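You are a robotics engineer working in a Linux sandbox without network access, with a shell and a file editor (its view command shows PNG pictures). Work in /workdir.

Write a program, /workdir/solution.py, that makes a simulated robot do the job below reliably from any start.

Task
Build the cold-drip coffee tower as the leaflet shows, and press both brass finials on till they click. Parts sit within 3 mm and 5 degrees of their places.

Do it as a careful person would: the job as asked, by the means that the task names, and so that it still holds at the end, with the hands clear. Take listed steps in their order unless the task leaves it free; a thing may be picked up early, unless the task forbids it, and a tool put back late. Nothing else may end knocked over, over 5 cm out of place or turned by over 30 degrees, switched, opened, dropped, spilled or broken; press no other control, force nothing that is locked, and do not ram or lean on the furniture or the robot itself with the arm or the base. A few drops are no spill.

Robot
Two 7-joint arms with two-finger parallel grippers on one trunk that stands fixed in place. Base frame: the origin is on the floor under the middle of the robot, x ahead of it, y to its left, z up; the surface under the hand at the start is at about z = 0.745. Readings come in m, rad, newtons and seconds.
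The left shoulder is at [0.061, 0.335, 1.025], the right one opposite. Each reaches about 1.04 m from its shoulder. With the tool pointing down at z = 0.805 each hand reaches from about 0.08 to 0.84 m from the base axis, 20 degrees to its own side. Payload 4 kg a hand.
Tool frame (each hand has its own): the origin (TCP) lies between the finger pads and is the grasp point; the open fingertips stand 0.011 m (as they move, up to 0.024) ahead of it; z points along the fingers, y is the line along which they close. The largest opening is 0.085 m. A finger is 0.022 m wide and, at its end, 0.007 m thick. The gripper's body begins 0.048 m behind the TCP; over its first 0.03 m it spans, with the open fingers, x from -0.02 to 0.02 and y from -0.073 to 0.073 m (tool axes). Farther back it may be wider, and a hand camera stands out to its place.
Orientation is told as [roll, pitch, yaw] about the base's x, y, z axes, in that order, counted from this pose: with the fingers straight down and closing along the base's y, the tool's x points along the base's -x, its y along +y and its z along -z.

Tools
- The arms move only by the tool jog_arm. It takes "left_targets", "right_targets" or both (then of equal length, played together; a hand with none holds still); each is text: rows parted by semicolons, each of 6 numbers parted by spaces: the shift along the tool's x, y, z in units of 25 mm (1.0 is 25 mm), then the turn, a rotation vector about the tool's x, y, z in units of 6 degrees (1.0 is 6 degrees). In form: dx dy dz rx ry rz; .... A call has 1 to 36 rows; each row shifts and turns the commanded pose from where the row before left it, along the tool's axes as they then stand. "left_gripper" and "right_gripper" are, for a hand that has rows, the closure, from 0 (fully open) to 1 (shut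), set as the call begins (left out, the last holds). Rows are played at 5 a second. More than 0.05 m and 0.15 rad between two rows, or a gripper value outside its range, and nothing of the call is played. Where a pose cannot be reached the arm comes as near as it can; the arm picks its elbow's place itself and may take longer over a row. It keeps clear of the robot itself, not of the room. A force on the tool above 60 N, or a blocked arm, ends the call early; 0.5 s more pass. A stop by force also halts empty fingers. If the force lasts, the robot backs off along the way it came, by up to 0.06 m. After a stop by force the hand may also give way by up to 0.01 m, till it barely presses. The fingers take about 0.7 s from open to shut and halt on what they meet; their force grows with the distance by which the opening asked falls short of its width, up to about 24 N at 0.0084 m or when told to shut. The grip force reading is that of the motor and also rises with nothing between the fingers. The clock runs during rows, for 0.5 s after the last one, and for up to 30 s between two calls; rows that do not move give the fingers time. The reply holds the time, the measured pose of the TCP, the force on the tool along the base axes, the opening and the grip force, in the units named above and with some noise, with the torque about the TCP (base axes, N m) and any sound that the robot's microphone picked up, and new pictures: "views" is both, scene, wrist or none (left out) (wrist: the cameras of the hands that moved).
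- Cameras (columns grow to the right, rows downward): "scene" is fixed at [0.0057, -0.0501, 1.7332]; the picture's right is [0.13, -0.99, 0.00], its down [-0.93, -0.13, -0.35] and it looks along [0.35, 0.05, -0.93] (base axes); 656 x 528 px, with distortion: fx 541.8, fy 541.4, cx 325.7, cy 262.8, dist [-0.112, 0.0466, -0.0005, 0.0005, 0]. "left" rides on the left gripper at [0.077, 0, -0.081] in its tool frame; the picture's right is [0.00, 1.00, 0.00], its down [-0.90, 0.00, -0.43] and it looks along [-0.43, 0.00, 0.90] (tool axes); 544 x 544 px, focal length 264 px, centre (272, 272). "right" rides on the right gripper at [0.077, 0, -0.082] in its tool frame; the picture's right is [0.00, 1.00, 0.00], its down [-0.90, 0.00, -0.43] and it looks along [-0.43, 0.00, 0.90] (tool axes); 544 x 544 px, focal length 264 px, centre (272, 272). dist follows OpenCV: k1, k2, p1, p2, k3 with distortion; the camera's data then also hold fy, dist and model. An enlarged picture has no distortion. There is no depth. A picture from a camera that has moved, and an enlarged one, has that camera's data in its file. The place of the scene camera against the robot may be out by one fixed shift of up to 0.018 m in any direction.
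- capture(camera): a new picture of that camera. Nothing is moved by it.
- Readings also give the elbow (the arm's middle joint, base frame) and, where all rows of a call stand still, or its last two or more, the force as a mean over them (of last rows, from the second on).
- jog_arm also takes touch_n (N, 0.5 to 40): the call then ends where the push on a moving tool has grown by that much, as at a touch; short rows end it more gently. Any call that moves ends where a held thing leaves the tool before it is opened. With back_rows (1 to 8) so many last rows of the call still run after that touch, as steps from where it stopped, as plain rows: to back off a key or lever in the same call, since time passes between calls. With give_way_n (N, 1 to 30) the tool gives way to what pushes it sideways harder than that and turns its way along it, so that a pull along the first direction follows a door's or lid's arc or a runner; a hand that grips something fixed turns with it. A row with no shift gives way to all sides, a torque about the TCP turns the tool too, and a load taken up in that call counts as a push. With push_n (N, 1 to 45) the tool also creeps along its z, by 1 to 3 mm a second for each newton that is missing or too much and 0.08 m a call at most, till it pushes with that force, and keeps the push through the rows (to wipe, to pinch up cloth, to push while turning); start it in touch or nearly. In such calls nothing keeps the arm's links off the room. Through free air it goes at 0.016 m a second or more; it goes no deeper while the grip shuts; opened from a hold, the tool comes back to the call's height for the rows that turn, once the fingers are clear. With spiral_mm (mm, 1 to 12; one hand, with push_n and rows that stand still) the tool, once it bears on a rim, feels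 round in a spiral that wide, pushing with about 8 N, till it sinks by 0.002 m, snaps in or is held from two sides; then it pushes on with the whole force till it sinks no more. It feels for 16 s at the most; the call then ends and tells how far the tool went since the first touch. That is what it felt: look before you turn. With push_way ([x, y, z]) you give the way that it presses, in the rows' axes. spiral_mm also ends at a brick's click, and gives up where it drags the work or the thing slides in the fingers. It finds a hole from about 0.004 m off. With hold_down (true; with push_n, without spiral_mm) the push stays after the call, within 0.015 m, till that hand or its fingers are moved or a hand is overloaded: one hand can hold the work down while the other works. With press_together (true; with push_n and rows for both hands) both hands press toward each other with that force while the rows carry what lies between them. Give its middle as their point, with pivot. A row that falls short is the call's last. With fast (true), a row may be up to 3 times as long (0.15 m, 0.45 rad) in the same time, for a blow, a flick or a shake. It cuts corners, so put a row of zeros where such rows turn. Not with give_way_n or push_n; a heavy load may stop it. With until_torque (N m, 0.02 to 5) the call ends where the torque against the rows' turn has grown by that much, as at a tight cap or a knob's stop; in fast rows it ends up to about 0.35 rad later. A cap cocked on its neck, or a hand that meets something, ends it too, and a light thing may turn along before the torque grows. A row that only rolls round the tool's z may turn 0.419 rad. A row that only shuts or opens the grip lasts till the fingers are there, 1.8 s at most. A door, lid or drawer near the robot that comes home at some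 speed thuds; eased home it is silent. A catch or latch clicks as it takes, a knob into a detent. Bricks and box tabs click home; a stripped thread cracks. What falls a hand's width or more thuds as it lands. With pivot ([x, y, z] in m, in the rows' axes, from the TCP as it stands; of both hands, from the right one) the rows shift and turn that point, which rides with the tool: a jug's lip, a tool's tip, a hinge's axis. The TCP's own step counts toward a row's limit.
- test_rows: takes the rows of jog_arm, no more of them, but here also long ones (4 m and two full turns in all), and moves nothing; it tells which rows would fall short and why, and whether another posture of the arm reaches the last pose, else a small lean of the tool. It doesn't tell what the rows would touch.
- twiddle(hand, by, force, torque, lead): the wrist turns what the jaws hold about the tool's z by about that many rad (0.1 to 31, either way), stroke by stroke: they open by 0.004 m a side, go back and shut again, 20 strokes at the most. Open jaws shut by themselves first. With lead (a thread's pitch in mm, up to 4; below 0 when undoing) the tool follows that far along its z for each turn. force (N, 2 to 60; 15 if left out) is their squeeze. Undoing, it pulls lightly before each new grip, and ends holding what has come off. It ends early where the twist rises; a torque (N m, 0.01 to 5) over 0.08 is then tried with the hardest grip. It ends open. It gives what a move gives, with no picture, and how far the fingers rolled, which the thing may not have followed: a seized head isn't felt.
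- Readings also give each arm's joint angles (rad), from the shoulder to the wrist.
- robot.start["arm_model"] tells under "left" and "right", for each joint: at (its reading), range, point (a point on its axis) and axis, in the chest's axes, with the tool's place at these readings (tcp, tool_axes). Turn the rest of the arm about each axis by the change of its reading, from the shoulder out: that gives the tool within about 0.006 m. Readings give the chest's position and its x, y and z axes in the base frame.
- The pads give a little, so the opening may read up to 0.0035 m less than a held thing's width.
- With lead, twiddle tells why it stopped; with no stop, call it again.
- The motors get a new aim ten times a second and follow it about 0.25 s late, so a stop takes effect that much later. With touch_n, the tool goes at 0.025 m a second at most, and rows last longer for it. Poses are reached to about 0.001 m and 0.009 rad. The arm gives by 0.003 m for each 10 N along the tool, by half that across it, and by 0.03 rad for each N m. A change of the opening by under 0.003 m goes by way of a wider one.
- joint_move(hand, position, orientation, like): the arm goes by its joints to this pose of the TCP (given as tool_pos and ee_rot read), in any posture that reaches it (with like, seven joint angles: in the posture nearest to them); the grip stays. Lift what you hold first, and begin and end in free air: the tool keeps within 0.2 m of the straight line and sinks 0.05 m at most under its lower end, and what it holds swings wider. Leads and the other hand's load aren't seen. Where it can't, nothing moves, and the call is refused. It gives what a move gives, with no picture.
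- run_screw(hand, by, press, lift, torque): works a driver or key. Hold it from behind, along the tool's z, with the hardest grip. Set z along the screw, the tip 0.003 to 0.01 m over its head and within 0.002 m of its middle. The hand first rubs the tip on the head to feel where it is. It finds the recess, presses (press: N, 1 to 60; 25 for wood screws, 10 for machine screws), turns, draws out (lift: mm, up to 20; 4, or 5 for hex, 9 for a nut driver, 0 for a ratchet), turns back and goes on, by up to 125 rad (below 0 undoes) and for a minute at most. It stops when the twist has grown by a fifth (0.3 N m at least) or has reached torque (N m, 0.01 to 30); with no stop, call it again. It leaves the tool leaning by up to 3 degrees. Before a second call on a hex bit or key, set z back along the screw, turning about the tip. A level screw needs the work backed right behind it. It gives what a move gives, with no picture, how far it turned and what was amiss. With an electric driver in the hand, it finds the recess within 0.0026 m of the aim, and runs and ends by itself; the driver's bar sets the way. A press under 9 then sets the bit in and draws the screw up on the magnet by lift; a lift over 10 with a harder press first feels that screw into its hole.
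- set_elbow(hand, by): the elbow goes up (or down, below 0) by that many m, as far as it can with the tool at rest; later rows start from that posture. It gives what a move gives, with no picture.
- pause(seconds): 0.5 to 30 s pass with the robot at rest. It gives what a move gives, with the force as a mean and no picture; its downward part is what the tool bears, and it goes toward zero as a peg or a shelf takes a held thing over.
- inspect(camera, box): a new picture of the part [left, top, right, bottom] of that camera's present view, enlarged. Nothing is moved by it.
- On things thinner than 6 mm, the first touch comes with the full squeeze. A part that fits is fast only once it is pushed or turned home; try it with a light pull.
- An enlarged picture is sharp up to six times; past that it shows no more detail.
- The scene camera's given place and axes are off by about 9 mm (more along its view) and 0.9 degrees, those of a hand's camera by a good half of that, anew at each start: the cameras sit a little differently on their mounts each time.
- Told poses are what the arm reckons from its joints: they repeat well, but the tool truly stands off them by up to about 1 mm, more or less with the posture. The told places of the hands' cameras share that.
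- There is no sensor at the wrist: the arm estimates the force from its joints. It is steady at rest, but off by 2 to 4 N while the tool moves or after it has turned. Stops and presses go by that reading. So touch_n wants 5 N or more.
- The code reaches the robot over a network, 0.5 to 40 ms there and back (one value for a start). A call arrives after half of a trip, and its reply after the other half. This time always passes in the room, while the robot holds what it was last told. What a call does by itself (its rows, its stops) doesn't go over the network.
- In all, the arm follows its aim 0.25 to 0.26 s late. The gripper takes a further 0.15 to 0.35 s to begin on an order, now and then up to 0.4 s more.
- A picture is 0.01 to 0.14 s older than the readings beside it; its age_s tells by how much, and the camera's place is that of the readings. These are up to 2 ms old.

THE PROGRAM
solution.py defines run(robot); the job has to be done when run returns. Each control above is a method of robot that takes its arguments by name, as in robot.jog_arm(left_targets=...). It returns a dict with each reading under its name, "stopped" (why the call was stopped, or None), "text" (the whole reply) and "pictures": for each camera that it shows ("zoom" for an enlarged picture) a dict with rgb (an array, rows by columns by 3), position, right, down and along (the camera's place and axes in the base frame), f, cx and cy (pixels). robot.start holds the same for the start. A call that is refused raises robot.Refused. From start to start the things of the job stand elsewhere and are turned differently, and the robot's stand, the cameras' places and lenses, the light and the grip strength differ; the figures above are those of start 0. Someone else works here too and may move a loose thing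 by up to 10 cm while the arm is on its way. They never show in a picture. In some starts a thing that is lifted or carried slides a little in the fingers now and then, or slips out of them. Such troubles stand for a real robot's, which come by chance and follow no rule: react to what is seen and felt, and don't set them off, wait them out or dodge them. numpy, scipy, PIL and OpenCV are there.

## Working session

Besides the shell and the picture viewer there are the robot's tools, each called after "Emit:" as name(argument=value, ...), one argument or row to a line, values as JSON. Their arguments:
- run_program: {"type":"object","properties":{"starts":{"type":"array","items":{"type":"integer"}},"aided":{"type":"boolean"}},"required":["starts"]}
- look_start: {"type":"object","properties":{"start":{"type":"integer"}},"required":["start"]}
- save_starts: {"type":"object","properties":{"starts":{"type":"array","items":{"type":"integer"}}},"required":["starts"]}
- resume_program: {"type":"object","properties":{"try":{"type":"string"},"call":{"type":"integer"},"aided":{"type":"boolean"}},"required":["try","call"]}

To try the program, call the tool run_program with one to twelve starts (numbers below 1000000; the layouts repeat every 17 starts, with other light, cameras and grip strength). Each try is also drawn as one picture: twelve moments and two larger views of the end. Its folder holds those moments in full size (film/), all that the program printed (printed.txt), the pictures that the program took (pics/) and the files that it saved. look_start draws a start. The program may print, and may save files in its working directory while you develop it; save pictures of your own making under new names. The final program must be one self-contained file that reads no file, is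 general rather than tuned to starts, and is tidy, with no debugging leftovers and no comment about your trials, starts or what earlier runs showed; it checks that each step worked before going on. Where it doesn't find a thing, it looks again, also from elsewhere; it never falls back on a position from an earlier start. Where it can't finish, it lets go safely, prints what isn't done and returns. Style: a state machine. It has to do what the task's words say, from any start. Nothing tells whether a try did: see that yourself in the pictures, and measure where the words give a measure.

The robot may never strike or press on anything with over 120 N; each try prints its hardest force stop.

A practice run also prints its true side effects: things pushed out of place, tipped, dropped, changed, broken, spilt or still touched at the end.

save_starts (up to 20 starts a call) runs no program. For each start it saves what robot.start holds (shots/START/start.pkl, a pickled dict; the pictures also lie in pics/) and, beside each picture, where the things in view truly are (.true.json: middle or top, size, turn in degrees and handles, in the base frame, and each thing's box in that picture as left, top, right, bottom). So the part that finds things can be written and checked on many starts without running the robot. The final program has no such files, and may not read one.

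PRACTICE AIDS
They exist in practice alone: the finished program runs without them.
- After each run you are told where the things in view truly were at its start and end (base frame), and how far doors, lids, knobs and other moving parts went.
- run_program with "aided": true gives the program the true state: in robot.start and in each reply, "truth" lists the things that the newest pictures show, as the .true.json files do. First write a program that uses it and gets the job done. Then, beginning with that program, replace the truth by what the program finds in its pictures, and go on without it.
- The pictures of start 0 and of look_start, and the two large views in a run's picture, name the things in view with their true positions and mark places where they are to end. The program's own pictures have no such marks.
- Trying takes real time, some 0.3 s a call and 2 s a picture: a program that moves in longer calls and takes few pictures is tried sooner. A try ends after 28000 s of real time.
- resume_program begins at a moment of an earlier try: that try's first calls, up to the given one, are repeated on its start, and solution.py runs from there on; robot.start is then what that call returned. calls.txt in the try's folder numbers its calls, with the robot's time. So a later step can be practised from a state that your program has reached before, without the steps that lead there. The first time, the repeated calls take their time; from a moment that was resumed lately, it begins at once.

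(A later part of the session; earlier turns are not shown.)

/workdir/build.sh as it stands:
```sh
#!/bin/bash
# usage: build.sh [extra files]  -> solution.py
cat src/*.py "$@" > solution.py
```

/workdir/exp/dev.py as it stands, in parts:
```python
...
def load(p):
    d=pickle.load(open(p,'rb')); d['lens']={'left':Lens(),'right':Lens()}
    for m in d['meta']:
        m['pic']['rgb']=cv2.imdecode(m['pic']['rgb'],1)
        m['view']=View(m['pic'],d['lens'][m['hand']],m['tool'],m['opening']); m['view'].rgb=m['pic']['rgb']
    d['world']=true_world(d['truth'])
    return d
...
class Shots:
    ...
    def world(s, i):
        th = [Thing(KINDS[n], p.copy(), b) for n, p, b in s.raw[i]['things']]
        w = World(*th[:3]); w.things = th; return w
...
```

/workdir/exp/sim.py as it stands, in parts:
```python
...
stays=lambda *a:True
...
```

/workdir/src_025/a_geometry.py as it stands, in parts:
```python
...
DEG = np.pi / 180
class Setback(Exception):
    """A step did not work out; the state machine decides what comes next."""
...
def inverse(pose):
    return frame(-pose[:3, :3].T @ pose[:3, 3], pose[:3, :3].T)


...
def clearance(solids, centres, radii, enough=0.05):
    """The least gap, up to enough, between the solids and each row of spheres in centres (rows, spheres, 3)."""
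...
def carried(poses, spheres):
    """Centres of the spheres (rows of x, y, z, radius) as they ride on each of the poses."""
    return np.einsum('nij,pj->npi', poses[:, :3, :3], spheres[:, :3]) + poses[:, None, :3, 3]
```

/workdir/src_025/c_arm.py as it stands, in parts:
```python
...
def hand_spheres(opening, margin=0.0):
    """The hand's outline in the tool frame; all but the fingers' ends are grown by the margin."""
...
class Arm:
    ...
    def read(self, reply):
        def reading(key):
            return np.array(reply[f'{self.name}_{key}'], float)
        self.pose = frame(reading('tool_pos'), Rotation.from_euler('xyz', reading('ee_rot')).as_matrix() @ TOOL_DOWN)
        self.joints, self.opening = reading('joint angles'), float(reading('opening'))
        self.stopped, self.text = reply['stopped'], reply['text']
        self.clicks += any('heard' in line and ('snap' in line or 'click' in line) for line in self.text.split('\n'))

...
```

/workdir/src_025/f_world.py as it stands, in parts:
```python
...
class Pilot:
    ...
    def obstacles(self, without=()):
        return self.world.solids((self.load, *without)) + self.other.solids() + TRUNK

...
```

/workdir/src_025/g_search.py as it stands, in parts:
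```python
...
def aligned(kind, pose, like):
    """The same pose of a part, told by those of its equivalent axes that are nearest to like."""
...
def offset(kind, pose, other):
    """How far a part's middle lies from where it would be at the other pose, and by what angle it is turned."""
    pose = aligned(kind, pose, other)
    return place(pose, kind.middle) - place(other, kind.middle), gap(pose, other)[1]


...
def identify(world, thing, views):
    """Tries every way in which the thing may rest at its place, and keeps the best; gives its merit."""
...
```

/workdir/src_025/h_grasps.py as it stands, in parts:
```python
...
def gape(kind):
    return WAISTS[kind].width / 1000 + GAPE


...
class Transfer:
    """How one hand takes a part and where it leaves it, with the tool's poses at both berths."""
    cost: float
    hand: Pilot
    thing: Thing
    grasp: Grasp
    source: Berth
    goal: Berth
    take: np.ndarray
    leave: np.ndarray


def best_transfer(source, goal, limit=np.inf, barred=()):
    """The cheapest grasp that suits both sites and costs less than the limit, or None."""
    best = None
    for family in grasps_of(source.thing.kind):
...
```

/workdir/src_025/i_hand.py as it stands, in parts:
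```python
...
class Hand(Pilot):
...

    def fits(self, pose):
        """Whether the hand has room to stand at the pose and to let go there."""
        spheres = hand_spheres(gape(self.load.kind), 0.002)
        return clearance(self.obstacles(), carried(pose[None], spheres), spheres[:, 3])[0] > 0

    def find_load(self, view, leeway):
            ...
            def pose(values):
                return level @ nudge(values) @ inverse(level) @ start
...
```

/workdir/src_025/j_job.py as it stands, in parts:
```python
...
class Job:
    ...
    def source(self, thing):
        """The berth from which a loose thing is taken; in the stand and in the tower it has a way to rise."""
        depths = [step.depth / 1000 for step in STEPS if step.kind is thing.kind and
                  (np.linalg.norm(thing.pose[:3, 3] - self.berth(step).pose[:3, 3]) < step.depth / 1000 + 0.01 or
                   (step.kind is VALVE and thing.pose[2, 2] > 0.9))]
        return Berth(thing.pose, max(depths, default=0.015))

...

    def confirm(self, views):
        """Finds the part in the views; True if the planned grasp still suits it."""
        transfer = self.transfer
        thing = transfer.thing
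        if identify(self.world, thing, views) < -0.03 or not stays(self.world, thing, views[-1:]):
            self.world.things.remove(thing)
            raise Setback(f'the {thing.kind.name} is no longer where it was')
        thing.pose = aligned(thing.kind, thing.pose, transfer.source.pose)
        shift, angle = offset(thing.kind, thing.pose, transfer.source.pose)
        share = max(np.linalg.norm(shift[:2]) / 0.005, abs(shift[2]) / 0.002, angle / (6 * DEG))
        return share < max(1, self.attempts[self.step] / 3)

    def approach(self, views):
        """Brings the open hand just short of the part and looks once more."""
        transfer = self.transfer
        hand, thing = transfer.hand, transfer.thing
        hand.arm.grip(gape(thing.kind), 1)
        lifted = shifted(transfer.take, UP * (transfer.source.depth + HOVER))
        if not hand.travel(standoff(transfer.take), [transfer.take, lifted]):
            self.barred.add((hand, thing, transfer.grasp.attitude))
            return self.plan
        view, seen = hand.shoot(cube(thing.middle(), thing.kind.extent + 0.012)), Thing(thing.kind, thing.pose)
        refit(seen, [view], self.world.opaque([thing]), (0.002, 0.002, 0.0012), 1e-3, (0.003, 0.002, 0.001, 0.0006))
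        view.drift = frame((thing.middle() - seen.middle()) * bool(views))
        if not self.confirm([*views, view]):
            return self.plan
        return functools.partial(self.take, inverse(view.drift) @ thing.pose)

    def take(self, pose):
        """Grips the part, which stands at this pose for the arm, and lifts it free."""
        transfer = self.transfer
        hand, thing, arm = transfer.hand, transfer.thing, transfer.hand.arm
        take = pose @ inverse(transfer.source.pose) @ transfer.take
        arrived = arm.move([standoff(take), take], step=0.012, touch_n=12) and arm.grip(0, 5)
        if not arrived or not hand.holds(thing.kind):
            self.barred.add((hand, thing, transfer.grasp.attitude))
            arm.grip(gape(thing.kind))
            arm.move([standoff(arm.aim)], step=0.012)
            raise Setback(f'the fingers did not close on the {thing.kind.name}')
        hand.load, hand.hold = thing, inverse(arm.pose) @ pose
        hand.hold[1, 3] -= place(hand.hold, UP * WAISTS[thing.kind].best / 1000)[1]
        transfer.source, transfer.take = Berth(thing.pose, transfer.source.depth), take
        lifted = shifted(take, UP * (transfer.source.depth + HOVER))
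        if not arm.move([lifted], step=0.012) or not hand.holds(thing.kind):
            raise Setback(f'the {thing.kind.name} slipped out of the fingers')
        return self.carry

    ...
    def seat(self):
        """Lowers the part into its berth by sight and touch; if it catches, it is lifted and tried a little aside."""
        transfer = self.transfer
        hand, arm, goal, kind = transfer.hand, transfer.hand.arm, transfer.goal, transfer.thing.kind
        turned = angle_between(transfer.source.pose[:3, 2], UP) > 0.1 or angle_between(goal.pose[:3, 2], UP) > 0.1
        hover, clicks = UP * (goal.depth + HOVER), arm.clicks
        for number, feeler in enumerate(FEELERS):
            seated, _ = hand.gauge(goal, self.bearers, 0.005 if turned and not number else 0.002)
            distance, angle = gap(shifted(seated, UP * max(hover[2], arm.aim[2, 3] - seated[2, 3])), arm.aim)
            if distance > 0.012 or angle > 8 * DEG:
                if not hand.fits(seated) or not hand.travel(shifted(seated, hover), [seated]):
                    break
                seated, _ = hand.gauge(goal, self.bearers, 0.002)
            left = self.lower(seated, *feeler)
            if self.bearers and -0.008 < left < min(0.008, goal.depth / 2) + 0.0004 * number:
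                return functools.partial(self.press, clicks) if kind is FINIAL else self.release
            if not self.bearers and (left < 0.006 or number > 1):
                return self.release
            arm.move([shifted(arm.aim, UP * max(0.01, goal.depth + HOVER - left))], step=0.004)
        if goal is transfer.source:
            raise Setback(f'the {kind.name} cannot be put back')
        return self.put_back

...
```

View /tmp/m.png

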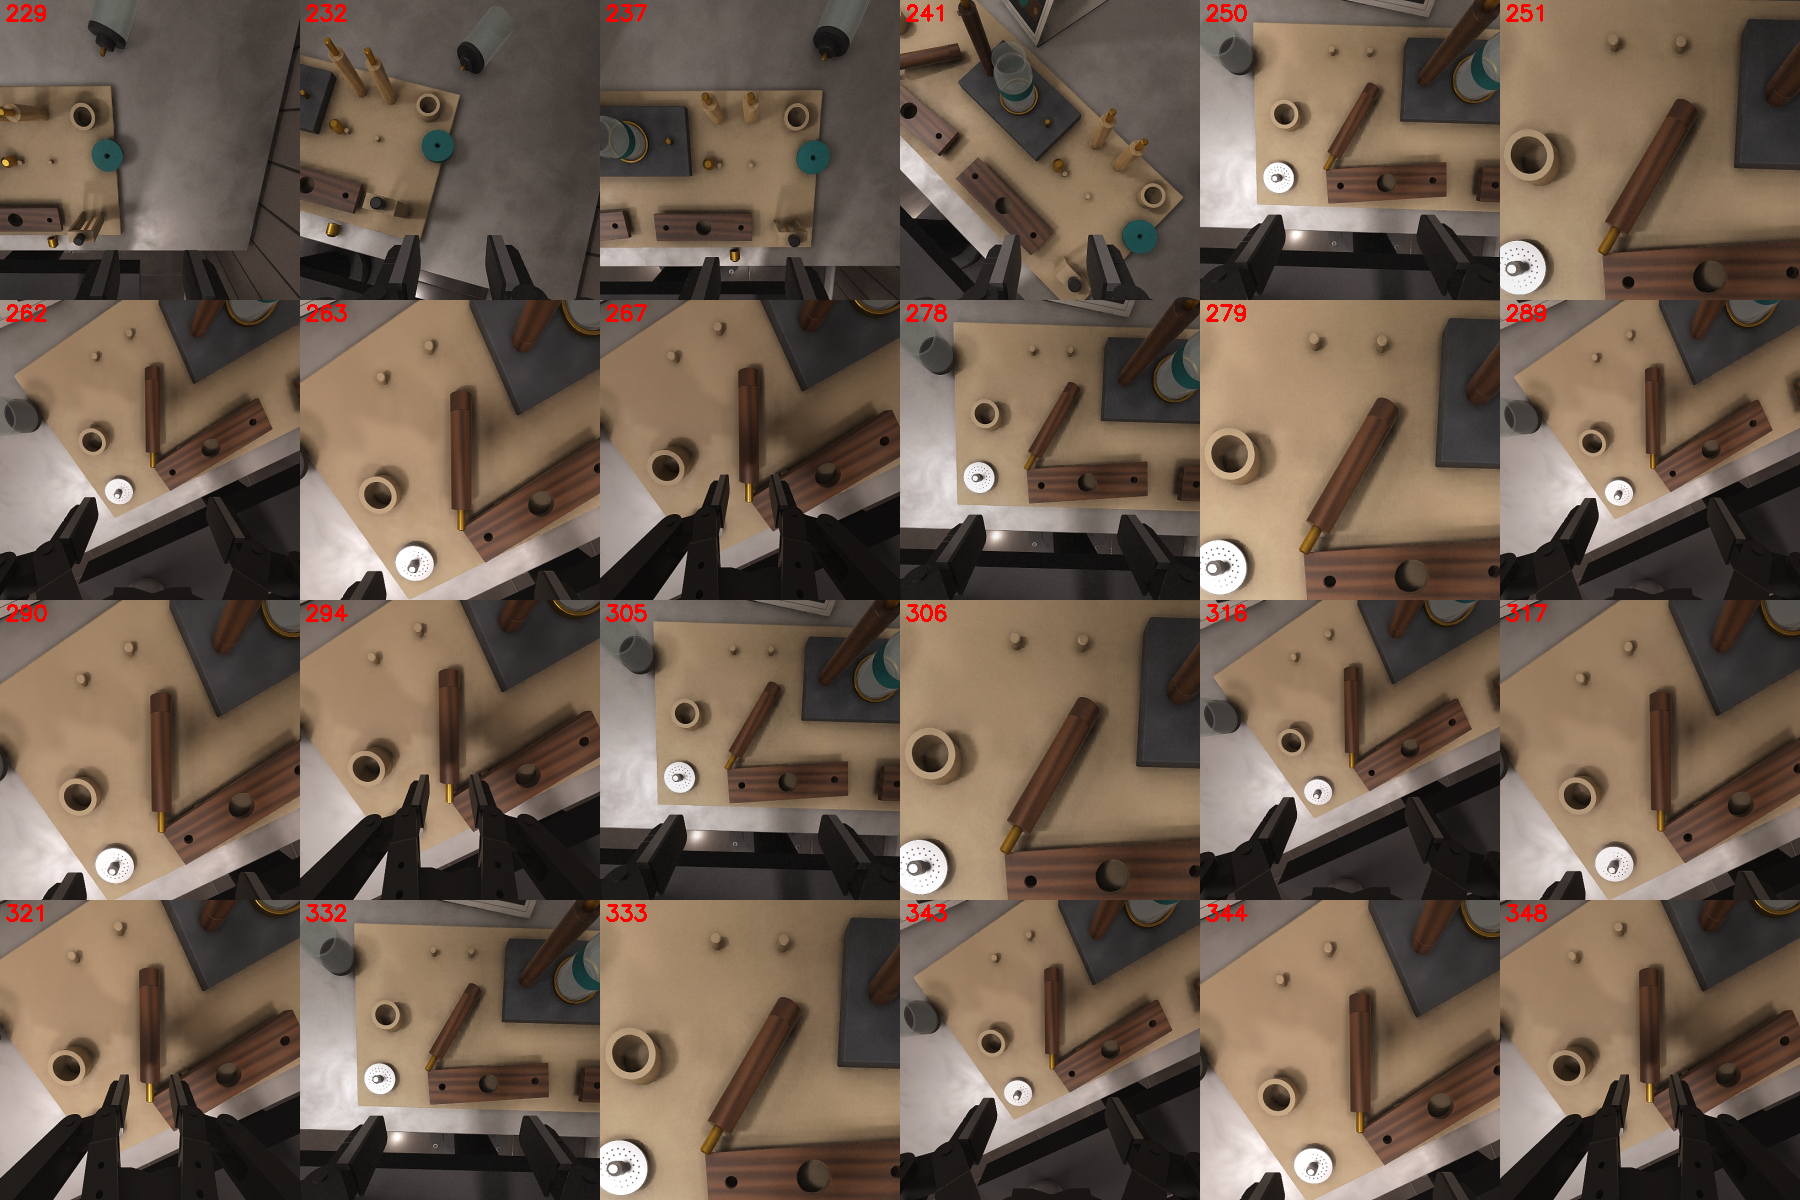

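```bash
cd /workdir && python3 - <<'E'
p='src/j_job.py'; s=open(p).read()
old=s[s.index("    def confirm(self, views):"):s.index("    def approach(self, views):")]
new='''    def confirm(self, views):
        """Finds the part in the views; True if the planned grasp still suits it.

        Views may disagree on the height of a part that is propped up, so on a further attempt the grasp follows
        the part to a pose near by, if the hand has room there.
        """
        transfer, attempts = self.transfer, self.attempts[self.step]
        thing = transfer.thing
        if identify(self.world, thing, views) < -0.03 or not stays(self.world, thing, views[-1:]):
            self.world.things.remove(thing)
            raise Setback(f'the {thing.kind.name} is no longer where it was')
        thing.pose = aligned(thing.kind, thing.pose, transfer.source.pose)
        shift, angle = offset(thing.kind, thing.pose, transfer.source.pose)
        if max(np.linalg.norm(shift[:2]) / 0.005, abs(shift[2]) / 0.002, angle / (6 * DEG)) < max(1, attempts / 3):
            return True
        near = attempts > 1 and np.linalg.norm(shift) < 0.015 and angle < 15 * DEG
        return near and transfer.hand.fits(transfer.take_at(thing.pose), thing)

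'''
s=s.replace(old,new)
s=s.replace("take = pose @ inverse(transfer.source.pose) @ transfer.take\n","take = transfer.take_at(pose)\n")
s=s.replace("if not hand.fits(seated) or","if not hand.fits(seated, hand.load) or")
open(p,'w').write(s)
p='src/i_hand.py'; s=open(p).read()
s=s.replace('''    def fits(self, pose):
        """Whether the hand has room to stand at the pose and to let go there."""
        spheres = hand_spheres(gape(self.load.kind), 0.002)
        return clearance(self.obstacles(), carried(pose[None], spheres), spheres[:, 3])[0] > 0
''','''    def fits(self, pose, thing):
        """Whether the hand has room to stand at the pose with its fingers open round the thing."""
        spheres = hand_spheres(gape(thing.kind), 0.002)
        return clearance(self.obstacles([thing]), carried(pose[None], spheres), spheres[:, 3])[0] > 0
''')
open(p,'w').write(s)
p='src/h_grasps.py'; s=open(p).read()
s=s.replace('''    take: np.ndarray
    leave: np.ndarray
''','''    take: np.ndarray
    leave: np.ndarray

    def take_at(self, pose):
        """The tool's pose for this grasp if the part stands at the pose instead."""
        return pose @ inverse(self.source.pose) @ self.take
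''')
open(p,'w').write(s)
E
grep -n "fits(" src/*.py exp/*.py; for f in runs/0[12]*/printed.txt; do n=$(grep -c -E "left the tool|slipped" $f); [ $n -gt 0 ] && echo -n "$(basename $(dirname $f)):$n "; done; echo; cat exp/brief.sh; sed -n 1,60p exp/sim.py; sed -n 1,200p runs/028_start111/log.txt | grep -n -A28 "1399 >>>" | cut -c1-240
```

```text
src/i_hand.py:82:    def fits(self, pose, thing):
src/j_job.py:291:        return near and transfer.hand.fits(transfer.take_at(thing.pose), thing)
src/j_job.py:357:                if not hand.fits(seated, hand.load) or not hand.travel(shifted(seated, hover), [seated]):
010_start41:1 017_start50:1 017_start64:1 020_start19:2 022_start23:2 023_start34:1 024_start39:2 024_start46:1 025_start111:1 025_start115:2 026_start111:1 028_start111:1 
#!/bin/bash
# brief log: leaves out the lines that are unremarkable
python3 - "$@" <<'P'
import sys,re,glob
import numpy as np
for a in sys.argv[1:]:
  for f in sorted(glob.glob('/workdir/runs/%s*/log.txt'%a)):
    print('==',f.split('/')[-2])
    for l in open(f):
        l=l.rstrip(); w=l.split()
        if len(w)<2: continue
        nums=lambda key:np.array(re.search(key+r' \[([^\]]*)\]',l).group(1).split(),float)
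        if w[1]=='identify' and float(w[3])>0.1: continue
        if w[1]=='confirm' and w[2]=='True': continue
        if w[1]=='calibrate' and float(w[2])>0.55: continue
        if w[1]=='gauge' and np.abs(nums('slid')).max()<2.5 and float(re.search(r'([\d.]+) deg',l).group(1))<2: continue
        if w[1]=='down' and np.abs(nums('down')).max()<2.2 and 'NO TOUCH' not in l: continue
        if w[1]=='misfit' and float(re.search(r'\] ([\d.]+|inf) \[',l).group(1))<0.7: continue
        if w[1] in('WAKE','ORIENT','PRESS','FINISH') or 'heard: snap' in l: continue
        if w[1]=='PLAN': l=re.sub(r' bearers [1-9]','',l).replace('cost ','c').replace('call ','#'); l=re.sub(r'(long|short|tall water|tower|brass|drip|tank(?= lid)) ','',l); l=re.sub(r' cpu \d+','',l).replace(', ',',').replace('True','T').replace('False','F')
        if w[1]=='search': l=l[:400]
        print(re.sub(' +',' ',l))
P
exec(open('/workdir/exp/dev.py').read())
from truthlib import truth
class Fake:
    class Refused(Exception): pass
    def __init__(s,i):
        s.start=pickle.load(open(f'/workdir/shots/{i}/start.pkl','rb')); st=s.start; s.t=0; s.calls=0
        s.ch={h:Chain(st['arm_model'][h],frame(st['chest position'],np.array(st['chest axes']).T)) for h in('left','right')}
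        s.q={h:np.array(st[h+'_joint angles']) for h in s.ch}; s.aim={h:frame(st[h+'_tool_pos'],Rotation.from_euler('xyz',st[h+'_ee_rot']).as_matrix()@TOOL_DOWN) for h in s.ch}
        s.open={h:0.085 for h in s.ch}; s.width=0
    def reply(s):
        r=dict(stopped=None,text='',time_s=s.t); s.calls+=1
        for h in s.ch:
            T=s.ch[h].forward(s.q[h][None])[0][0]
            r.update({h+'_tool_pos':T[:3,3],h+'_ee_rot':Rotation.from_matrix(T[:3,:3]@TOOL_DOWN).as_euler('xyz'),h+'_joint angles':s.q[h],h+'_ft_force':[0,0,0],h+'_opening':s.open[h]})
        return r
    def poses(s,h,text):
        T=s.aim[h]; out=[]
        for row in text.split(';'):
            v=np.array(row.split(),float); T=T@frame(v[:3]*0.025,turn(v[3:]*6*DEG)); out.append(T)
        return out
    def jog_arm(s,**k):
        for h in s.ch:
            if h+'_targets' in k:
                P=s.poses(h,k[h+'_targets']); q,res=s.ch[h].follow(s.q[h][None],np.array(P)[:,None]); s.q[h]=q[-1,0]; s.aim[h]=P[-1]; s.t+=0.2*len(P)+0.5
                if res.min()<-0.5: print('   SHORT',h)
            if h+'_gripper' in k: s.open[h]=0.085*(1-k[h+'_gripper']) or s.width
        return s.reply()
    def test_rows(s,**k): return dict(text='')
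    def joint_move(s,hand,position,orientation,like):
        s.q[hand]=np.array(like); s.aim[hand]=s.ch[hand].forward(s.q[hand][None])[0][0]; s.t+=4; return s.reply()
def desc(t): return '%d/%d'%(np.degrees(np.arctan2(t[1,2]+1e-3*t[1,0],t[0,2]+1e-3*t[0,0])),np.degrees(np.arccos(np.clip(-t[2,2],-1,1))))
Hand.shoot=lambda s,p=None:None
anchor=lambda *a,**k:1
refit=lambda *a,**k:None
stays=lambda *a:True
follow_shift=lambda *a:None
misfit=lambda w,t,v,trusted:(0,t.pose)
Hand.gauge=lambda s,b,be,l:(aligned(s.load.kind,b.pose,s.arm.pose@s.hold)@inverse(s.hold),np.zeros(3))
EV=[]
_esc=Pilot.escape
def _e(s): EV.append('escape %s in %s from %s %s'%(s.arm.name,JOB.now,s.arm.aim[:3,3].round(2),desc(s.arm.aim))); _esc(s); EV.append('   onward %s q %s'%(terms(s),s.arm.joints.round(1)))
def terms(s):
    chain=s.arm.chain; joints=s.arm.joints; solids=s.obstacles(); spheres=s.spheres()
    postures = joints + np.linspace(0, 1, 16)[:, None] * (HOME_JOINTS - joints)
    tools = chain.forward(postures)[0]
    stray = np.linalg.norm(tools[:, :3, 3] - between(tools[0], tools[-1], np.linspace(0, 1, 16))[:, :3, 3], axis=1)
    return np.round([clearance(solids, carried(tools, spheres), spheres[:, 3], 0.12).min(),clearance(solids, chain.links(postures), chain.LINK_RADII, 0.12).min() + 0.04,0.25 - stray.max(), tools[:, 2, 3].min() - tools[[0, -1], 2, 3].min() + 0.12],2)
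Pilot.escape=_e
_face=Hand.face
def _f(s,*a):
    r=_face(s,*a)
    if not r: EV.append('no viewpoint %s %s'%(s.arm.name,JOB.now))
    return r
Hand.face=_f
class V: drift=np.eye(4)
Hand.shoot=lambda s,p=None:V()
class SimJob(Job):
    verbose=False
    def orient(s):
        s.world=s.given
169: 1399 >>> Setback: the right arm was stopped on its way: stopped in row 6 (right hand): the held thing left the tool; the commanded pose is now the measured one
170- 1399 RECOVER call 556
171- 1408   escape right
172- 1414 REVIEW call 560
173- 1432   misfit tall water tank [121, 122, 123, 124] 0.08 [0.3 0.1 0.1] 0.1 err [-0.3 -0.6  0.4] tilt 0/0
174- 1432   misfit brass finial [121, 122, 123, 124] 0.24 [ 0.1 -0.3  0.4] 1.6 err [-0.2  0.4 -0.6] tilt 0/0
175- 1432   misfit brass finial [121, 122, 123, 124] 0.20 [-0.8 -0.2  0.4] 0.6 err [ 0.6  0.4 -0.6] tilt 0/0
176- 1432   misfit tank lid [121, 122, 123, 124] inf [1.2 0.6 1.1] 0.8 err [ 45.7 322.4 353.4] tilt 0/0
177- 1465 SURVEY call 610
178- 1465   search cpu 8 12 ['tank lid'] [('tank lid', [0.452, -0.399, 0.766], 1), ('tank lid', [0.452, -0.399, 0.767], 171), ('tank lid', [0.452, -0.388, 0.781], 96)] [ 31.  -2. -20. -21. -35. -46. -47. -67.]
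179- 1465   found [('tank lid', [0.452, -0.399, 0.766], 1)]
180- 1465 PLAN 12 tank lid [0.452, -0.399, 0.766] right (7.5, True) cost 5.7 -134/7 30/7 bearers 1 cpu 4 call 610
181- 1494   identify #134 0.53 tilt 3
182- 1494   confirm True [0.1 0.1 0. ] err [ 2.5 -1.9  0.1] tilt 0/0
183- 1501   identify #135 0.54 tilt 1
184- 1501   confirm True [0.1 0.1 0. ] err [ 2.4 -1.9  0.1] tilt 0/0
185- 1526   gauge #136 slid [-2.  -0.8  0.6] 0.7 deg drift [-2.3  0.5 -0.3] trim [-1.6 -0. ] to go [  5.2   0.6 -32.1] err [ 1.4 -0.9  0.8] tilt 1/1
186- 1529   gauge #137 slid [-0.1  0.2  0.1] 0.0 deg drift [-2.1  0.5 -0.5] trim [-1.9  0.1] to go [ -0.1  -0.3 -11. ] err [ 0.8 -0.7  0.9] tilt 0/1
187- 1534   down [-0.   0.3  0.7] F [0.3 1.  2.4] open 59.5 
188- 1538   misfit tank lid [138] 0.32 [0.3 0.3 0.3] 1.3 err [-0.3 -0.6  0.4] tilt 0/0
189- 1538 PLAN 13 drip valve rod [0.337, -0.367, 0.816] right (45.0, False) cost 7.1 135/45 75/45 bearers 2 cpu 6 call 643
190- 1562   identify #140 0.51 tilt 0
191- 1562   confirm True [0. 1. 0.] err [ 1.6 -1.1 -0.4] tilt 0/0
192- 1574   identify #141 0.50 tilt 0
193- 1574   confirm True [0.1 1.  0. ] err [ 1.7 -1.1 -0.4] tilt 0/0
194- 1589   gauge #142 slid [-0.4 -1.2 -0.2] 0.3 deg drift [-3.3  0.5 -0.2] trim [-0.6  0.8] to go [   4.3    1.7 -160.3] err [ 0.8 -2.5  1.5] tilt 0/0
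195- 1594   gauge #143 slid [-0.1 -0.1 -0. ] 0.0 deg drift [-3.   0.9 -0.7] trim [-0.6  0.9] to go [  0.1   0.7 -99.3] err [ 0.9 -2.8  2. ] tilt 1/0
196- 1608   down [-0.1  0.4  0.8] F [-0.4 -1.7  1. ] open 18.0 
197- 1612   misfit drip valve rod [144] 0.22 [-0.1  0.9 -0.1] 0.2 err [-0.3 -0.6 -0.1] tilt 0/0
```

```bash
cd /workdir && ./build.sh exp/hooks.py && python3 -c "import ast;ast.parse(open('solution.py').read())"
```

```text
(no output)
```

Emit:
run_program(
  starts=[115,39,46,19,23,34,41,50,64,111],
  aided=true,
)

```text
start 115: the program ran to its end; ended at 1326 s after 764 calls; force stops 0; side effects: none; picture: runs/029_start115/film.png
truly, at the start (base frame, m): carafe middle [0.319, 0.202, 0.807], turned -99.0 degrees; long dark pillar middle [0.49, 0.145, 0.832], turned -90.0 degrees; short pale pillar middle [0.49, -0.235, 0.82], turned -90.0 degrees; tower shelf middle [0.285, 0.05, 0.774], turned -90.0 degrees; long dark pillar middle [0.49, 0.085, 0.832], turned -90.0 degrees; short pale pillar middle [0.49, -0.295, 0.82], turned -90.0 degrees; tower shelf middle [0.285, -0.2, 0.774], turned -90.0 degrees; short brew cylinder middle [0.364, 0.301, 0.782], turned -176.0 degrees; drip spreader middle [0.434, 0.075, 0.77], turned -169.0 degrees; tall water tank middle [0.384, -0.3, 0.816], turned -113.0 degrees; tank lid middle [0.395, -0.439, 0.762], turned 44.0 degrees; drip valve rod middle [0.285, -0.365, 0.816], turned -90.0 degrees; brass finial middle [0.571, -0.147, 0.757], turned -65.0 degrees; brass finial middle [0.552, -0.34, 0.757], turned -98.0 degrees; slate foot middle [0.445, -0.075, 0.775], turned -90.0 degrees; drip tower leaflet middle [0.699, 0.09, 0.878], turned -83.0 degrees
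truly, at the end (base frame, m): carafe middle [0.446, -0.075, 0.827], turned -52.0 degrees; long dark pillar middle [0.445, -0.15, 0.852], turned -105.0 degrees; short pale pillar middle [0.445, -0.15, 0.975], turned -120.0 degrees; tower shelf middle [0.445, -0.075, 0.907], turned -90.0 degrees; long dark pillar middle [0.445, 0.0, 0.852], turned 120.0 degrees; short pale pillar middle [0.445, 0.0, 0.975], turned 135.0 degrees; tower shelf middle [0.445, -0.075, 1.017], turned -90.0 degrees; short brew cylinder middle [0.446, -0.074, 0.925], turned 108.0 degrees; drip spreader middle [0.446, -0.074, 0.968], turned -49.0 degrees; tall water tank middle [0.445, -0.076, 1.057], turned -113.0 degrees; tank lid middle [0.445, -0.075, 1.119], turned -161.0 degrees; drip valve rod middle [0.446, -0.074, 1.09], turned -135.0 degrees; brass finial middle [0.445, -0.15, 1.035], turned -100.0 degrees; brass finial middle [0.445, 0.0, 1.035], turned 67.0 degrees
143 Setback: the carafe is no longer where it was
438 Setback: the left arm was stopped on its way: stopped in row 2 (left hand): the held thing left the tool; the commanded pose is now the measured one
1326 The tower is built and both finials clicked.

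start 39: the program ran to its end; ended at 1244 s after 722 calls; force stops 0; side effects: none; picture: runs/029_start39/film.png
truly, at the start (base frame, m): carafe middle [0.376, 0.311, 0.795], turned -39.0 degrees; long dark pillar middle [0.49, 0.145, 0.832], turned -90.0 degrees; short pale pillar middle [0.49, -0.235, 0.82], turned -90.0 degrees; tower shelf middle [0.285, 0.05, 0.774], turned -90.0 degrees; long dark pillar middle [0.49, 0.085, 0.832], turned -90.0 degrees; short pale pillar middle [0.49, -0.295, 0.82], turned -90.0 degrees; tower shelf middle [0.285, -0.2, 0.774], turned -90.0 degrees; short brew cylinder middle [0.31, 0.212, 0.794], turned -68.0 degrees; drip spreader middle [0.408, 0.145, 0.77], turned -9.0 degrees; tall water tank middle [0.56, -0.14, 0.804], turned 161.0 degrees; tank lid middle [0.31, -0.447, 0.761], turned -85.0 degrees; drip valve rod middle [0.285, -0.365, 0.816], turned -90.0 degrees; brass finial middle [0.378, -0.439, 0.757], turned 133.0 degrees; brass finial middle [0.48, -0.446, 0.757], turned -121.0 degrees; drip tower leaflet middle [0.673, 0.206, 0.878], turned -84.0 degrees; slate foot middle [0.445, -0.075, 0.775], turned -90.0 degrees
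truly, at the end (base frame, m): carafe middle [0.446, -0.075, 0.827], turned 125.0 degrees; long dark pillar middle [0.445, -0.149, 0.852], turned -105.0 degrees; short pale pillar middle [0.445, -0.149, 0.975], turned -121.0 degrees; tower shelf middle [0.445, -0.075, 0.907], turned -90.0 degrees; long dark pillar middle [0.445, 0.0, 0.852], turned 105.0 degrees; short pale pillar middle [0.445, 0.0, 0.975], turned 180.0 degrees; tower shelf middle [0.445, -0.075, 1.017], turned -90.0 degrees; short brew cylinder middle [0.445, -0.075, 0.925], turned -68.0 degrees; drip spreader middle [0.445, -0.075, 0.968], turned -84.0 degrees; tall water tank middle [0.445, -0.074, 1.057], turned 146.0 degrees; tank lid middle [0.445, -0.075, 1.119], turned 94.0 degrees; drip valve rod middle [0.445, -0.075, 1.09], turned -135.0 degrees; brass finial middle [0.445, -0.149, 1.035], turned -1.0 degrees; brass finial middle [0.445, 0.0, 1.035], turned 15.0 degrees; drip tower leaflet middle [0.673, 0.206, 0.878], turned -84.0 degrees
161 Setback: the carafe is no longer where it was
779 Setback: the brass finial slipped out of the fingers
1244 The tower is built and both finials clicked.

start 46: the program ran to its end; ended at 1148 s after 651 calls; force stops 0; side effects: none; picture: runs/029_start46/film.png
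truly, at the start (base frame, m): carafe middle [0.424, 0.46, 0.795], turned 70.0 degrees; long dark pillar middle [0.54, 0.295, 0.832], turned -90.0 degrees; short pale pillar middle [0.54, -0.085, 0.82], turned -90.0 degrees; tower shelf middle [0.335, 0.2, 0.774], turned -90.0 degrees; long dark pillar middle [0.54, 0.235, 0.832], turned -90.0 degrees; short pale pillar middle [0.54, -0.145, 0.82], turned -90.0 degrees; tower shelf middle [0.335, -0.05, 0.774], turned -90.0 degrees; short brew cylinder middle [0.338, 0.391, 0.794], turned 13.0 degrees; drip spreader middle [0.561, 0.356, 0.77], turned -73.0 degrees; tall water tank middle [0.627, -0.076, 0.804], turned 87.0 degrees; tank lid middle [0.447, -0.244, 0.766], turned -55.0 degrees; drip valve rod middle [0.335, -0.215, 0.816], turned -90.0 degrees; brass finial middle [0.585, -0.303, 0.757], turned 11.0 degrees; brass finial middle [0.409, -0.323, 0.757], turned 17.0 degrees; slate foot middle [0.495, 0.075, 0.775], turned -90.0 degrees; beige parts board middle [0.435, 0.075, 0.8], turned -90.0 degrees
truly, at the end (base frame, m): carafe middle [0.496, 0.075, 0.827], turned 174.0 degrees; long dark pillar middle [0.495, 0.0, 0.852], turned 45.0 degrees; short pale pillar middle [0.495, 0.0, 0.975], turned -89.0 degrees; tower shelf middle [0.496, 0.075, 1.017], turned 90.0 degrees; long dark pillar middle [0.495, 0.15, 0.852], turned 151.0 degrees; short pale pillar middle [0.495, 0.15, 0.975], turned -123.0 degrees; tower shelf middle [0.496, 0.075, 0.907], turned -90.0 degrees; short brew cylinder middle [0.496, 0.075, 0.925], turned 38.0 degrees; drip spreader middle [0.496, 0.074, 0.968], turned 152.0 degrees; tall water tank middle [0.496, 0.075, 1.057], turned -12.0 degrees; tank lid middle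 [0.496, 0.076, 1.119], turned -101.0 degrees; drip valve rod middle [0.495, 0.076, 1.09], turned 60.0 degrees; brass finial middle [0.495, 0.15, 1.035], turned 131.0 degrees; brass finial middle [0.495, 0.0, 1.035], turned 33.0 degrees; drip tower leaflet middle [0.758, 0.339, 0.878], turned -99.0 degrees
783 Setback: the brass finial slipped out of the fingers
1148 The tower is built and both finials clicked.

start 19: the program ran to its end; ended at 1059 s after 622 calls; force stops 0; side effects: none; picture: runs/029_start19/film.png
truly, at the start (base frame, m): carafe middle [0.442, 0.279, 0.807], turned -66.0 degrees; long dark pillar middle [0.49, 0.195, 0.832], turned -90.0 degrees; short pale pillar middle [0.49, -0.185, 0.82], turned -90.0 degrees; tower shelf middle [0.285, 0.1, 0.774], turned -90.0 degrees; long dark pillar middle [0.49, 0.135, 0.832], turned -90.0 degrees; short pale pillar middle [0.49, -0.245, 0.82], turned -90.0 degrees; tower shelf middle [0.285, -0.15, 0.774], turned -90.0 degrees; short brew cylinder middle [0.318, 0.274, 0.794], turned 160.0 degrees; drip spreader middle [0.411, 0.169, 0.77], turned -63.0 degrees; tall water tank middle [0.416, -0.276, 0.816], turned -151.0 degrees; tank lid middle [0.589, -0.309, 0.754], turned -91.0 degrees; drip valve rod middle [0.285, -0.315, 0.816], turned -90.0 degrees; brass finial middle [0.213, -0.142, 0.756], turned -92.0 degrees; brass finial middle [0.358, -0.187, 0.769], turned -152.0 degrees; slate foot middle [0.445, -0.025, 0.775], turned -90.0 degrees; beige parts board middle [0.385, -0.025, 0.8], turned -90.0 degrees
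truly, at the end (base frame, m): carafe middle [0.446, -0.024, 0.827], turned 69.0 degrees; long dark pillar middle [0.445, -0.1, 0.852], turned 135.0 degrees; short pale pillar middle [0.445, 0.05, 0.975], turned -120.0 degrees; tower shelf middle [0.445, -0.025, 0.907], turned -90.0 degrees; long dark pillar middle [0.445, 0.05, 0.852], turned 120.0 degrees; short pale pillar middle [0.445, -0.1, 0.975], turned -135.0 degrees; tower shelf middle [0.446, -0.025, 1.017], turned -90.0 degrees; short brew cylinder middle [0.445, -0.026, 0.925], turned -96.0 degrees; drip spreader middle [0.445, -0.026, 0.968], turned 132.0 degrees; tall water tank middle [0.445, -0.026, 1.057], turned -133.0 degrees; tank lid middle [0.446, -0.025, 1.119], turned -1.0 degrees; drip valve rod middle [0.446, -0.026, 1.09], turned -150.0 degrees; brass finial middle [0.445, -0.1, 1.035], turned 90.0 degrees; brass finial middle [0.445, 0.05, 1.035], turned 118.0 degrees; drip tower leaflet middle [0.706, 0.178, 0.878], turned -104.0 degrees
1059 The tower is built and both finials clicked.

start 23: the program ran to its end; ended at 1485 s after 896 calls; force stops 0; side effects: none; picture: runs/029_start23/film.png
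truly, at the start (base frame, m): carafe middle [0.439, 0.306, 0.795], turned -56.0 degrees; long dark pillar middle [0.54, 0.145, 0.832], turned -90.0 degrees; short pale pillar middle [0.54, -0.235, 0.82], turned -90.0 degrees; tower shelf middle [0.335, 0.05, 0.774], turned -90.0 degrees; long dark pillar middle [0.54, 0.085, 0.832], turned -90.0 degrees; short pale pillar middle [0.54, -0.295, 0.82], turned -90.0 degrees; tower shelf middle [0.335, -0.2, 0.774], turned -90.0 degrees; short brew cylinder middle [0.418, 0.164, 0.794], turned -153.0 degrees; drip spreader middle [0.351, 0.249, 0.77], turned -69.0 degrees; tall water tank middle [0.423, -0.354, 0.816], turned -70.0 degrees; tank lid middle [0.346, -0.458, 0.754], turned 6.0 degrees; drip valve rod middle [0.335, -0.365, 0.816], turned -90.0 degrees; brass finial middle [0.463, -0.449, 0.757], turned 177.0 degrees; brass finial middle [0.599, -0.452, 0.757], turned 150.0 degrees; drip tower leaflet middle [0.753, 0.16, 0.878], turned -76.0 degrees; slate foot middle [0.495, -0.075, 0.775], turned -90.0 degrees
truly, at the end (base frame, m): carafe middle [0.496, -0.075, 0.827], turned 29.0 degrees; long dark pillar middle [0.495, -0.15, 0.852], turned -122.0 degrees; short pale pillar middle [0.495, -0.15, 0.975], turned -120.0 degrees; tower shelf middle [0.495, -0.075, 0.907], turned -90.0 degrees; long dark pillar middle [0.495, 0.0, 0.852], turned 119.0 degrees; short pale pillar middle [0.495, 0.0, 0.975], turned 154.0 degrees; tower shelf middle [0.496, -0.075, 1.017], turned 90.0 degrees; short brew cylinder middle [0.495, -0.076, 0.925], turned -138.0 degrees; drip spreader middle [0.495, -0.076, 0.968], turned -22.0 degrees; tall water tank middle [0.496, -0.075, 1.057], turned -41.0 degrees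; tank lid middle [0.497, -0.074, 1.119], turned -25.0 degrees; drip valve rod middle [0.497, -0.075, 1.09], turned -150.0 degrees; brass finial middle [0.495, 0.0, 1.035], turned -165.0 degrees; brass finial middle [0.495, -0.15, 1.035], turned 164.0 degrees
471 Setback: the drip spreader slipped out of the fingers
578 Setback: the drip spreader slipped out of the fingers
926 Setback: the right arm was stopped on its way: stopped in row 6 (right hand): the held thing left the tool; the commanded pose is now the measured one
1171 Setback: the right arm was stopped on its way: stopped in row 6 (right hand): the held thing left the tool; the commanded pose is now the measured one
1485 The tower is built and both finials clicked.

start 34: the program ran to its end; ended at 1387 s after 855 calls; force stops 0; side effects: none; picture: runs/029_start34/film.png
truly, at the start (base frame, m): carafe middle [0.507, 0.274, 0.807], turned 99.0 degrees; long dark pillar middle [0.49, 0.195, 0.832], turned -90.0 degrees; short pale pillar middle [0.49, -0.185, 0.82], turned -90.0 degrees; tower shelf middle [0.285, 0.1, 0.774], turned -90.0 degrees; long dark pillar middle [0.49, 0.135, 0.832], turned -90.0 degrees; short pale pillar middle [0.49, -0.245, 0.82], turned -90.0 degrees; tower shelf middle [0.285, -0.15, 0.774], turned -90.0 degrees; short brew cylinder middle [0.365, 0.334, 0.782], turned -126.0 degrees; drip spreader middle [0.371, 0.22, 0.77], turned -117.0 degrees; tall water tank middle [0.559, -0.095, 0.804], turned -85.0 degrees; tank lid middle [0.436, -0.343, 0.766], turned -31.0 degrees; drip valve rod middle [0.285, -0.315, 0.816], turned -90.0 degrees; brass finial middle [0.551, -0.257, 0.757], turned -1.0 degrees; brass finial middle [0.567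, -0.297, 0.757], turned 166.0 degrees; slate foot middle [0.445, -0.025, 0.775], turned -90.0 degrees; beige parts board middle [0.385, -0.025, 0.8], turned -90.0 degrees
truly, at the end (base frame, m): carafe middle [0.445, -0.025, 0.827], turned 37.0 degrees; long dark pillar middle [0.445, -0.1, 0.852], turned 135.0 degrees; short pale pillar middle [0.445, -0.099, 0.975], turned -121.0 degrees; tower shelf middle [0.445, -0.025, 0.907], turned -90.0 degrees; long dark pillar middle [0.445, 0.05, 0.852], turned 135.0 degrees; short pale pillar middle [0.445, 0.05, 0.975], turned -80.0 degrees; tower shelf middle [0.446, -0.024, 1.017], turned -90.0 degrees; short brew cylinder middle [0.445, -0.025, 0.925], turned 31.0 degrees; drip spreader middle [0.445, -0.025, 0.968], turned 63.0 degrees; tall water tank middle [0.445, -0.024, 1.057], turned -86.0 degrees; tank lid middle [0.445, -0.023, 1.119], turned -17.0 degrees; drip valve rod middle [0.445, -0.024, 1.09], turned -147.0 degrees; brass finial middle [0.445, -0.099, 1.035], turned 88.0 degrees; brass finial middle [0.445, 0.05, 1.035], turned 150.0 degrees; drip tower leaflet middle [0.715, 0.208, 0.878], turned -79.0 degrees
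152 Setback: the carafe is no longer where it was
435 Setback: the right arm was stopped on its way: stopped in row 6 (right hand): the held thing left the tool; the commanded pose is now the measured one
542 Setback: the right arm was stopped on its way: stopped in row 6 (right hand): the held thing left the tool; the commanded pose is now the measured one
1212 Setback: the drip valve rod slipped out of the fingers
1387 The tower is built and both finials clicked.

start 41: the program ran to its end; ended at 953 s after 528 calls; force stops 0; side effects: none; picture: runs/029_start41/film.png
truly, at the start (base frame, m): carafe middle [0.472, 0.263, 0.807], turned 38.0 degrees; long dark pillar middle [0.49, 0.145, 0.832], turned -90.0 degrees; short pale pillar middle [0.49, -0.235, 0.82], turned -90.0 degrees; tower shelf middle [0.285, 0.05, 0.774], turned -90.0 degrees; long dark pillar middle [0.49, 0.085, 0.832], turned -90.0 degrees; short pale pillar middle [0.49, -0.295, 0.82], turned -90.0 degrees; tower shelf middle [0.285, -0.2, 0.774], turned -90.0 degrees; short brew cylinder middle [0.316, 0.269, 0.794], turned 59.0 degrees; drip spreader middle [0.409, 0.14, 0.77], turned -112.0 degrees; tall water tank middle [0.575, -0.367, 0.804], turned 146.0 degrees; tank lid middle [0.401, -0.457, 0.754], turned -19.0 degrees; drip valve rod middle [0.285, -0.365, 0.816], turned -90.0 degrees; brass finial middle [0.369, -0.339, 0.769], turned 46.0 degrees; brass finial middle [0.3, -0.469, 0.757], turned 154.0 degrees; slate foot middle [0.445, -0.075, 0.775], turned -90.0 degrees; drip tower leaflet middle [0.694, 0.179, 0.878], turned -102.0 degrees
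truly, at the end (base frame, m): carafe middle [0.445, -0.074, 0.827], turned 143.0 degrees; long dark pillar middle [0.445, -0.15, 0.852], turned -105.0 degrees; short pale pillar middle [0.445, -0.15, 0.975], turned -60.0 degrees; tower shelf middle [0.445, -0.075, 0.907], turned -90.0 degrees; long dark pillar middle [0.445, 0.0, 0.852], turned 121.0 degrees; short pale pillar middle [0.445, -0.001, 0.975], turned -90.0 degrees; tower shelf middle [0.445, -0.075, 1.017], turned -90.0 degrees; short brew cylinder middle [0.444, -0.075, 0.925], turned 85.0 degrees; drip spreader middle [0.445, -0.075, 0.968], turned 68.0 degrees; tall water tank middle [0.445, -0.076, 1.057], turned -154.0 degrees; tank lid middle [0.445, -0.075, 1.119], turned -44.0 degrees; drip valve rod middle [0.446, -0.075, 1.09], turned -135.0 degrees; brass finial middle [0.445, -0.001, 1.035], turned -104.0 degrees; brass finial middle [0.445, -0.15, 1.035], turned 95.0 degrees; drip tower leaflet middle [0.694, 0.179, 0.878], turned -102.0 degrees
953 The tower is built and both finials clicked.

start 50: the program ran to its end; ended at 1080 s after 606 calls; force stops 0; side effects: none; picture: runs/029_start50/film.png
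truly, at the start (base frame, m): carafe middle [0.28, 0.324, 0.807], turned -154.0 degrees; long dark pillar middle [0.49, 0.245, 0.832], turned -90.0 degrees; short pale pillar middle [0.49, -0.135, 0.82], turned -90.0 degrees; tower shelf middle [0.285, 0.15, 0.774], turned -90.0 degrees; long dark pillar middle [0.49, 0.185, 0.832], turned -90.0 degrees; short pale pillar middle [0.49, -0.195, 0.82], turned -90.0 degrees; tower shelf middle [0.285, -0.1, 0.774], turned -90.0 degrees; short brew cylinder middle [0.423, 0.44, 0.77], turned -1.0 degrees; drip spreader middle [0.503, 0.363, 0.77], turned 102.0 degrees; tall water tank middle [0.38, -0.453, 0.775], turned 5.0 degrees; tank lid middle [0.306, -0.344, 0.761], turned -56.0 degrees; drip valve rod middle [0.285, -0.265, 0.816], turned -90.0 degrees; brass finial middle [0.213, -0.208, 0.756], turned -95.0 degrees; brass finial middle [0.353, -0.091, 0.769], turned 174.0 degrees; drip tower leaflet middle [0.689, 0.242, 0.878], turned -95.0 degrees; slate foot middle [0.445, 0.025, 0.775], turned -90.0 degrees
truly, at the end (base frame, m): carafe middle [0.445, 0.025, 0.827], turned -21.0 degrees; long dark pillar middle [0.445, -0.05, 0.852], turned 0.0 degrees; short pale pillar middle [0.445, -0.049, 0.975], turned -121.0 degrees; tower shelf middle [0.446, 0.026, 0.907], turned -90.0 degrees; long dark pillar middle [0.445, 0.1, 0.852], turned 90.0 degrees; short pale pillar middle [0.445, 0.1, 0.975], turned -105.0 degrees; tower shelf middle [0.445, 0.026, 1.017], turned -90.0 degrees; short brew cylinder middle [0.445, 0.025, 0.925], turned 176.0 degrees; drip spreader middle [0.445, 0.026, 0.968], turned -153.0 degrees; tall water tank middle [0.446, 0.027, 1.057], turned 161.0 degrees; tank lid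 middle [0.446, 0.026, 1.119], turned 134.0 degrees; drip valve rod middle [0.445, 0.026, 1.09], turned -151.0 degrees; brass finial middle [0.445, -0.049, 1.035], turned -156.0 degrees; brass finial middle [0.445, 0.1, 1.035], turned 84.0 degrees; drip tower leaflet middle [0.689, 0.242, 0.878], turned -95.0 degrees
1080 The tower is built and both finials clicked.

start 64: the program ran to its end; ended at 1141 s after 626 calls; force stops 0; side effects: none; picture: runs/029_start64/film.png
truly, at the start (base frame, m): carafe middle [0.319, 0.202, 0.807], turned -99.0 degrees; long dark pillar middle [0.49, 0.145, 0.832], turned -90.0 degrees; short pale pillar middle [0.49, -0.235, 0.82], turned -90.0 degrees; tower shelf middle [0.285, 0.05, 0.774], turned -90.0 degrees; long dark pillar middle [0.49, 0.085, 0.832], turned -90.0 degrees; short pale pillar middle [0.49, -0.295, 0.82], turned -90.0 degrees; tower shelf middle [0.285, -0.2, 0.774], turned -90.0 degrees; short brew cylinder middle [0.364, 0.301, 0.782], turned -176.0 degrees; drip spreader middle [0.434, 0.075, 0.77], turned -169.0 degrees; tall water tank middle [0.384, -0.3, 0.816], turned -113.0 degrees; tank lid middle [0.395, -0.439, 0.762], turned 44.0 degrees; drip valve rod middle [0.285, -0.365, 0.816], turned -90.0 degrees; brass finial middle [0.571, -0.147, 0.757], turned -65.0 degrees; brass finial middle [0.552, -0.34, 0.757], turned -98.0 degrees; slate foot middle [0.445, -0.075, 0.775], turned -90.0 degrees; drip tower leaflet middle [0.699, 0.09, 0.878], turned -83.0 degrees
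truly, at the end (base frame, m): carafe middle [0.446, -0.075, 0.827], turned -39.0 degrees; long dark pillar middle [0.445, -0.15, 0.852], turned -105.0 degrees; short pale pillar middle [0.445, -0.15, 0.975], turned -121.0 degrees; tower shelf middle [0.445, -0.075, 0.907], turned -90.0 degrees; long dark pillar middle [0.445, 0.0, 0.852], turned 122.0 degrees; short pale pillar middle [0.445, 0.0, 0.975], turned 135.0 degrees; tower shelf middle [0.446, -0.075, 1.017], turned -90.0 degrees; short brew cylinder middle [0.445, -0.075, 0.925], turned -161.0 degrees; drip spreader middle [0.445, -0.074, 0.968], turned -49.0 degrees; tall water tank middle [0.446, -0.075, 1.057], turned -110.0 degrees; tank lid middle [0.446, -0.074, 1.119], turned -164.0 degrees; drip valve rod middle [0.445, -0.074, 1.09], turned -135.0 degrees; brass finial middle [0.445, -0.15, 1.035], turned -120.0 degrees; brass finial middle [0.445, 0.0, 1.035], turned -8.0 degrees
1141 The tower is built and both finials clicked.

start 111: the program ran to its end; ended at 1160 s after 676 calls; force stops 0; side effects: none; picture: runs/029_start111/film.png
truly, at the start (base frame, m): carafe middle [0.437, 0.078, 0.807], turned 8.0 degrees; long dark pillar middle [0.54, 0.145, 0.832], turned -90.0 degrees; short pale pillar middle [0.54, -0.235, 0.82], turned -90.0 degrees; tower shelf middle [0.335, 0.05, 0.774], turned -90.0 degrees; long dark pillar middle [0.54, 0.085, 0.832], turned -90.0 degrees; short pale pillar middle [0.54, -0.295, 0.82], turned -90.0 degrees; tower shelf middle [0.335, -0.2, 0.774], turned -90.0 degrees; short brew cylinder middle [0.522, 0.291, 0.782], turned -108.0 degrees; drip spreader middle [0.335, 0.231, 0.77], turned 77.0 degrees; tall water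 tank middle [0.677, -0.439, 0.774], turned 67.0 degrees; tank lid middle [0.468, -0.411, 0.766], turned 77.0 degrees; drip valve rod middle [0.335, -0.365, 0.816], turned -90.0 degrees; brass finial middle [0.266, -0.26, 0.756], turned 92.0 degrees; brass finial middle [0.457, -0.216, 0.769], turned 73.0 degrees; beige parts board middle [0.435, -0.075, 0.8], turned -90.0 degrees; slate foot middle [0.495, -0.075, 0.775], turned -90.0 degrees
truly, at the end (base frame, m): carafe middle [0.495, -0.075, 0.827], turned 143.0 degrees; long dark pillar middle [0.495, -0.15, 0.852], turned -44.0 degrees; short pale pillar middle [0.495, -0.15, 0.975], turned -102.0 degrees; tower shelf middle [0.495, -0.075, 0.907], turned 90.0 degrees; long dark pillar middle [0.495, 0.0, 0.852], turned 135.0 degrees; short pale pillar middle [0.495, 0.0, 0.975], turned 151.0 degrees; tower shelf middle [0.496, -0.074, 1.017], turned 90.0 degrees; short brew cylinder middle [0.496, -0.076, 0.925], turned -124.0 degrees; drip spreader middle [0.495, -0.076, 0.968], turned 138.0 degrees; tall water tank middle [0.496, -0.074, 1.057], turned 71.0 degrees; tank lid middle [0.496, -0.073, 1.119], turned 93.0 degrees; drip valve rod middle [0.497, -0.073, 1.09], turned -150.0 degrees; brass finial middle [0.495, -0.15, 1.035], turned -12.0 degrees; brass finial middle [0.495, 0.0, 1.035], turned 73.0 degrees
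611 Setback: the tower shelf slipped out of the fingers
1160 The tower is built and both finials clicked.
```

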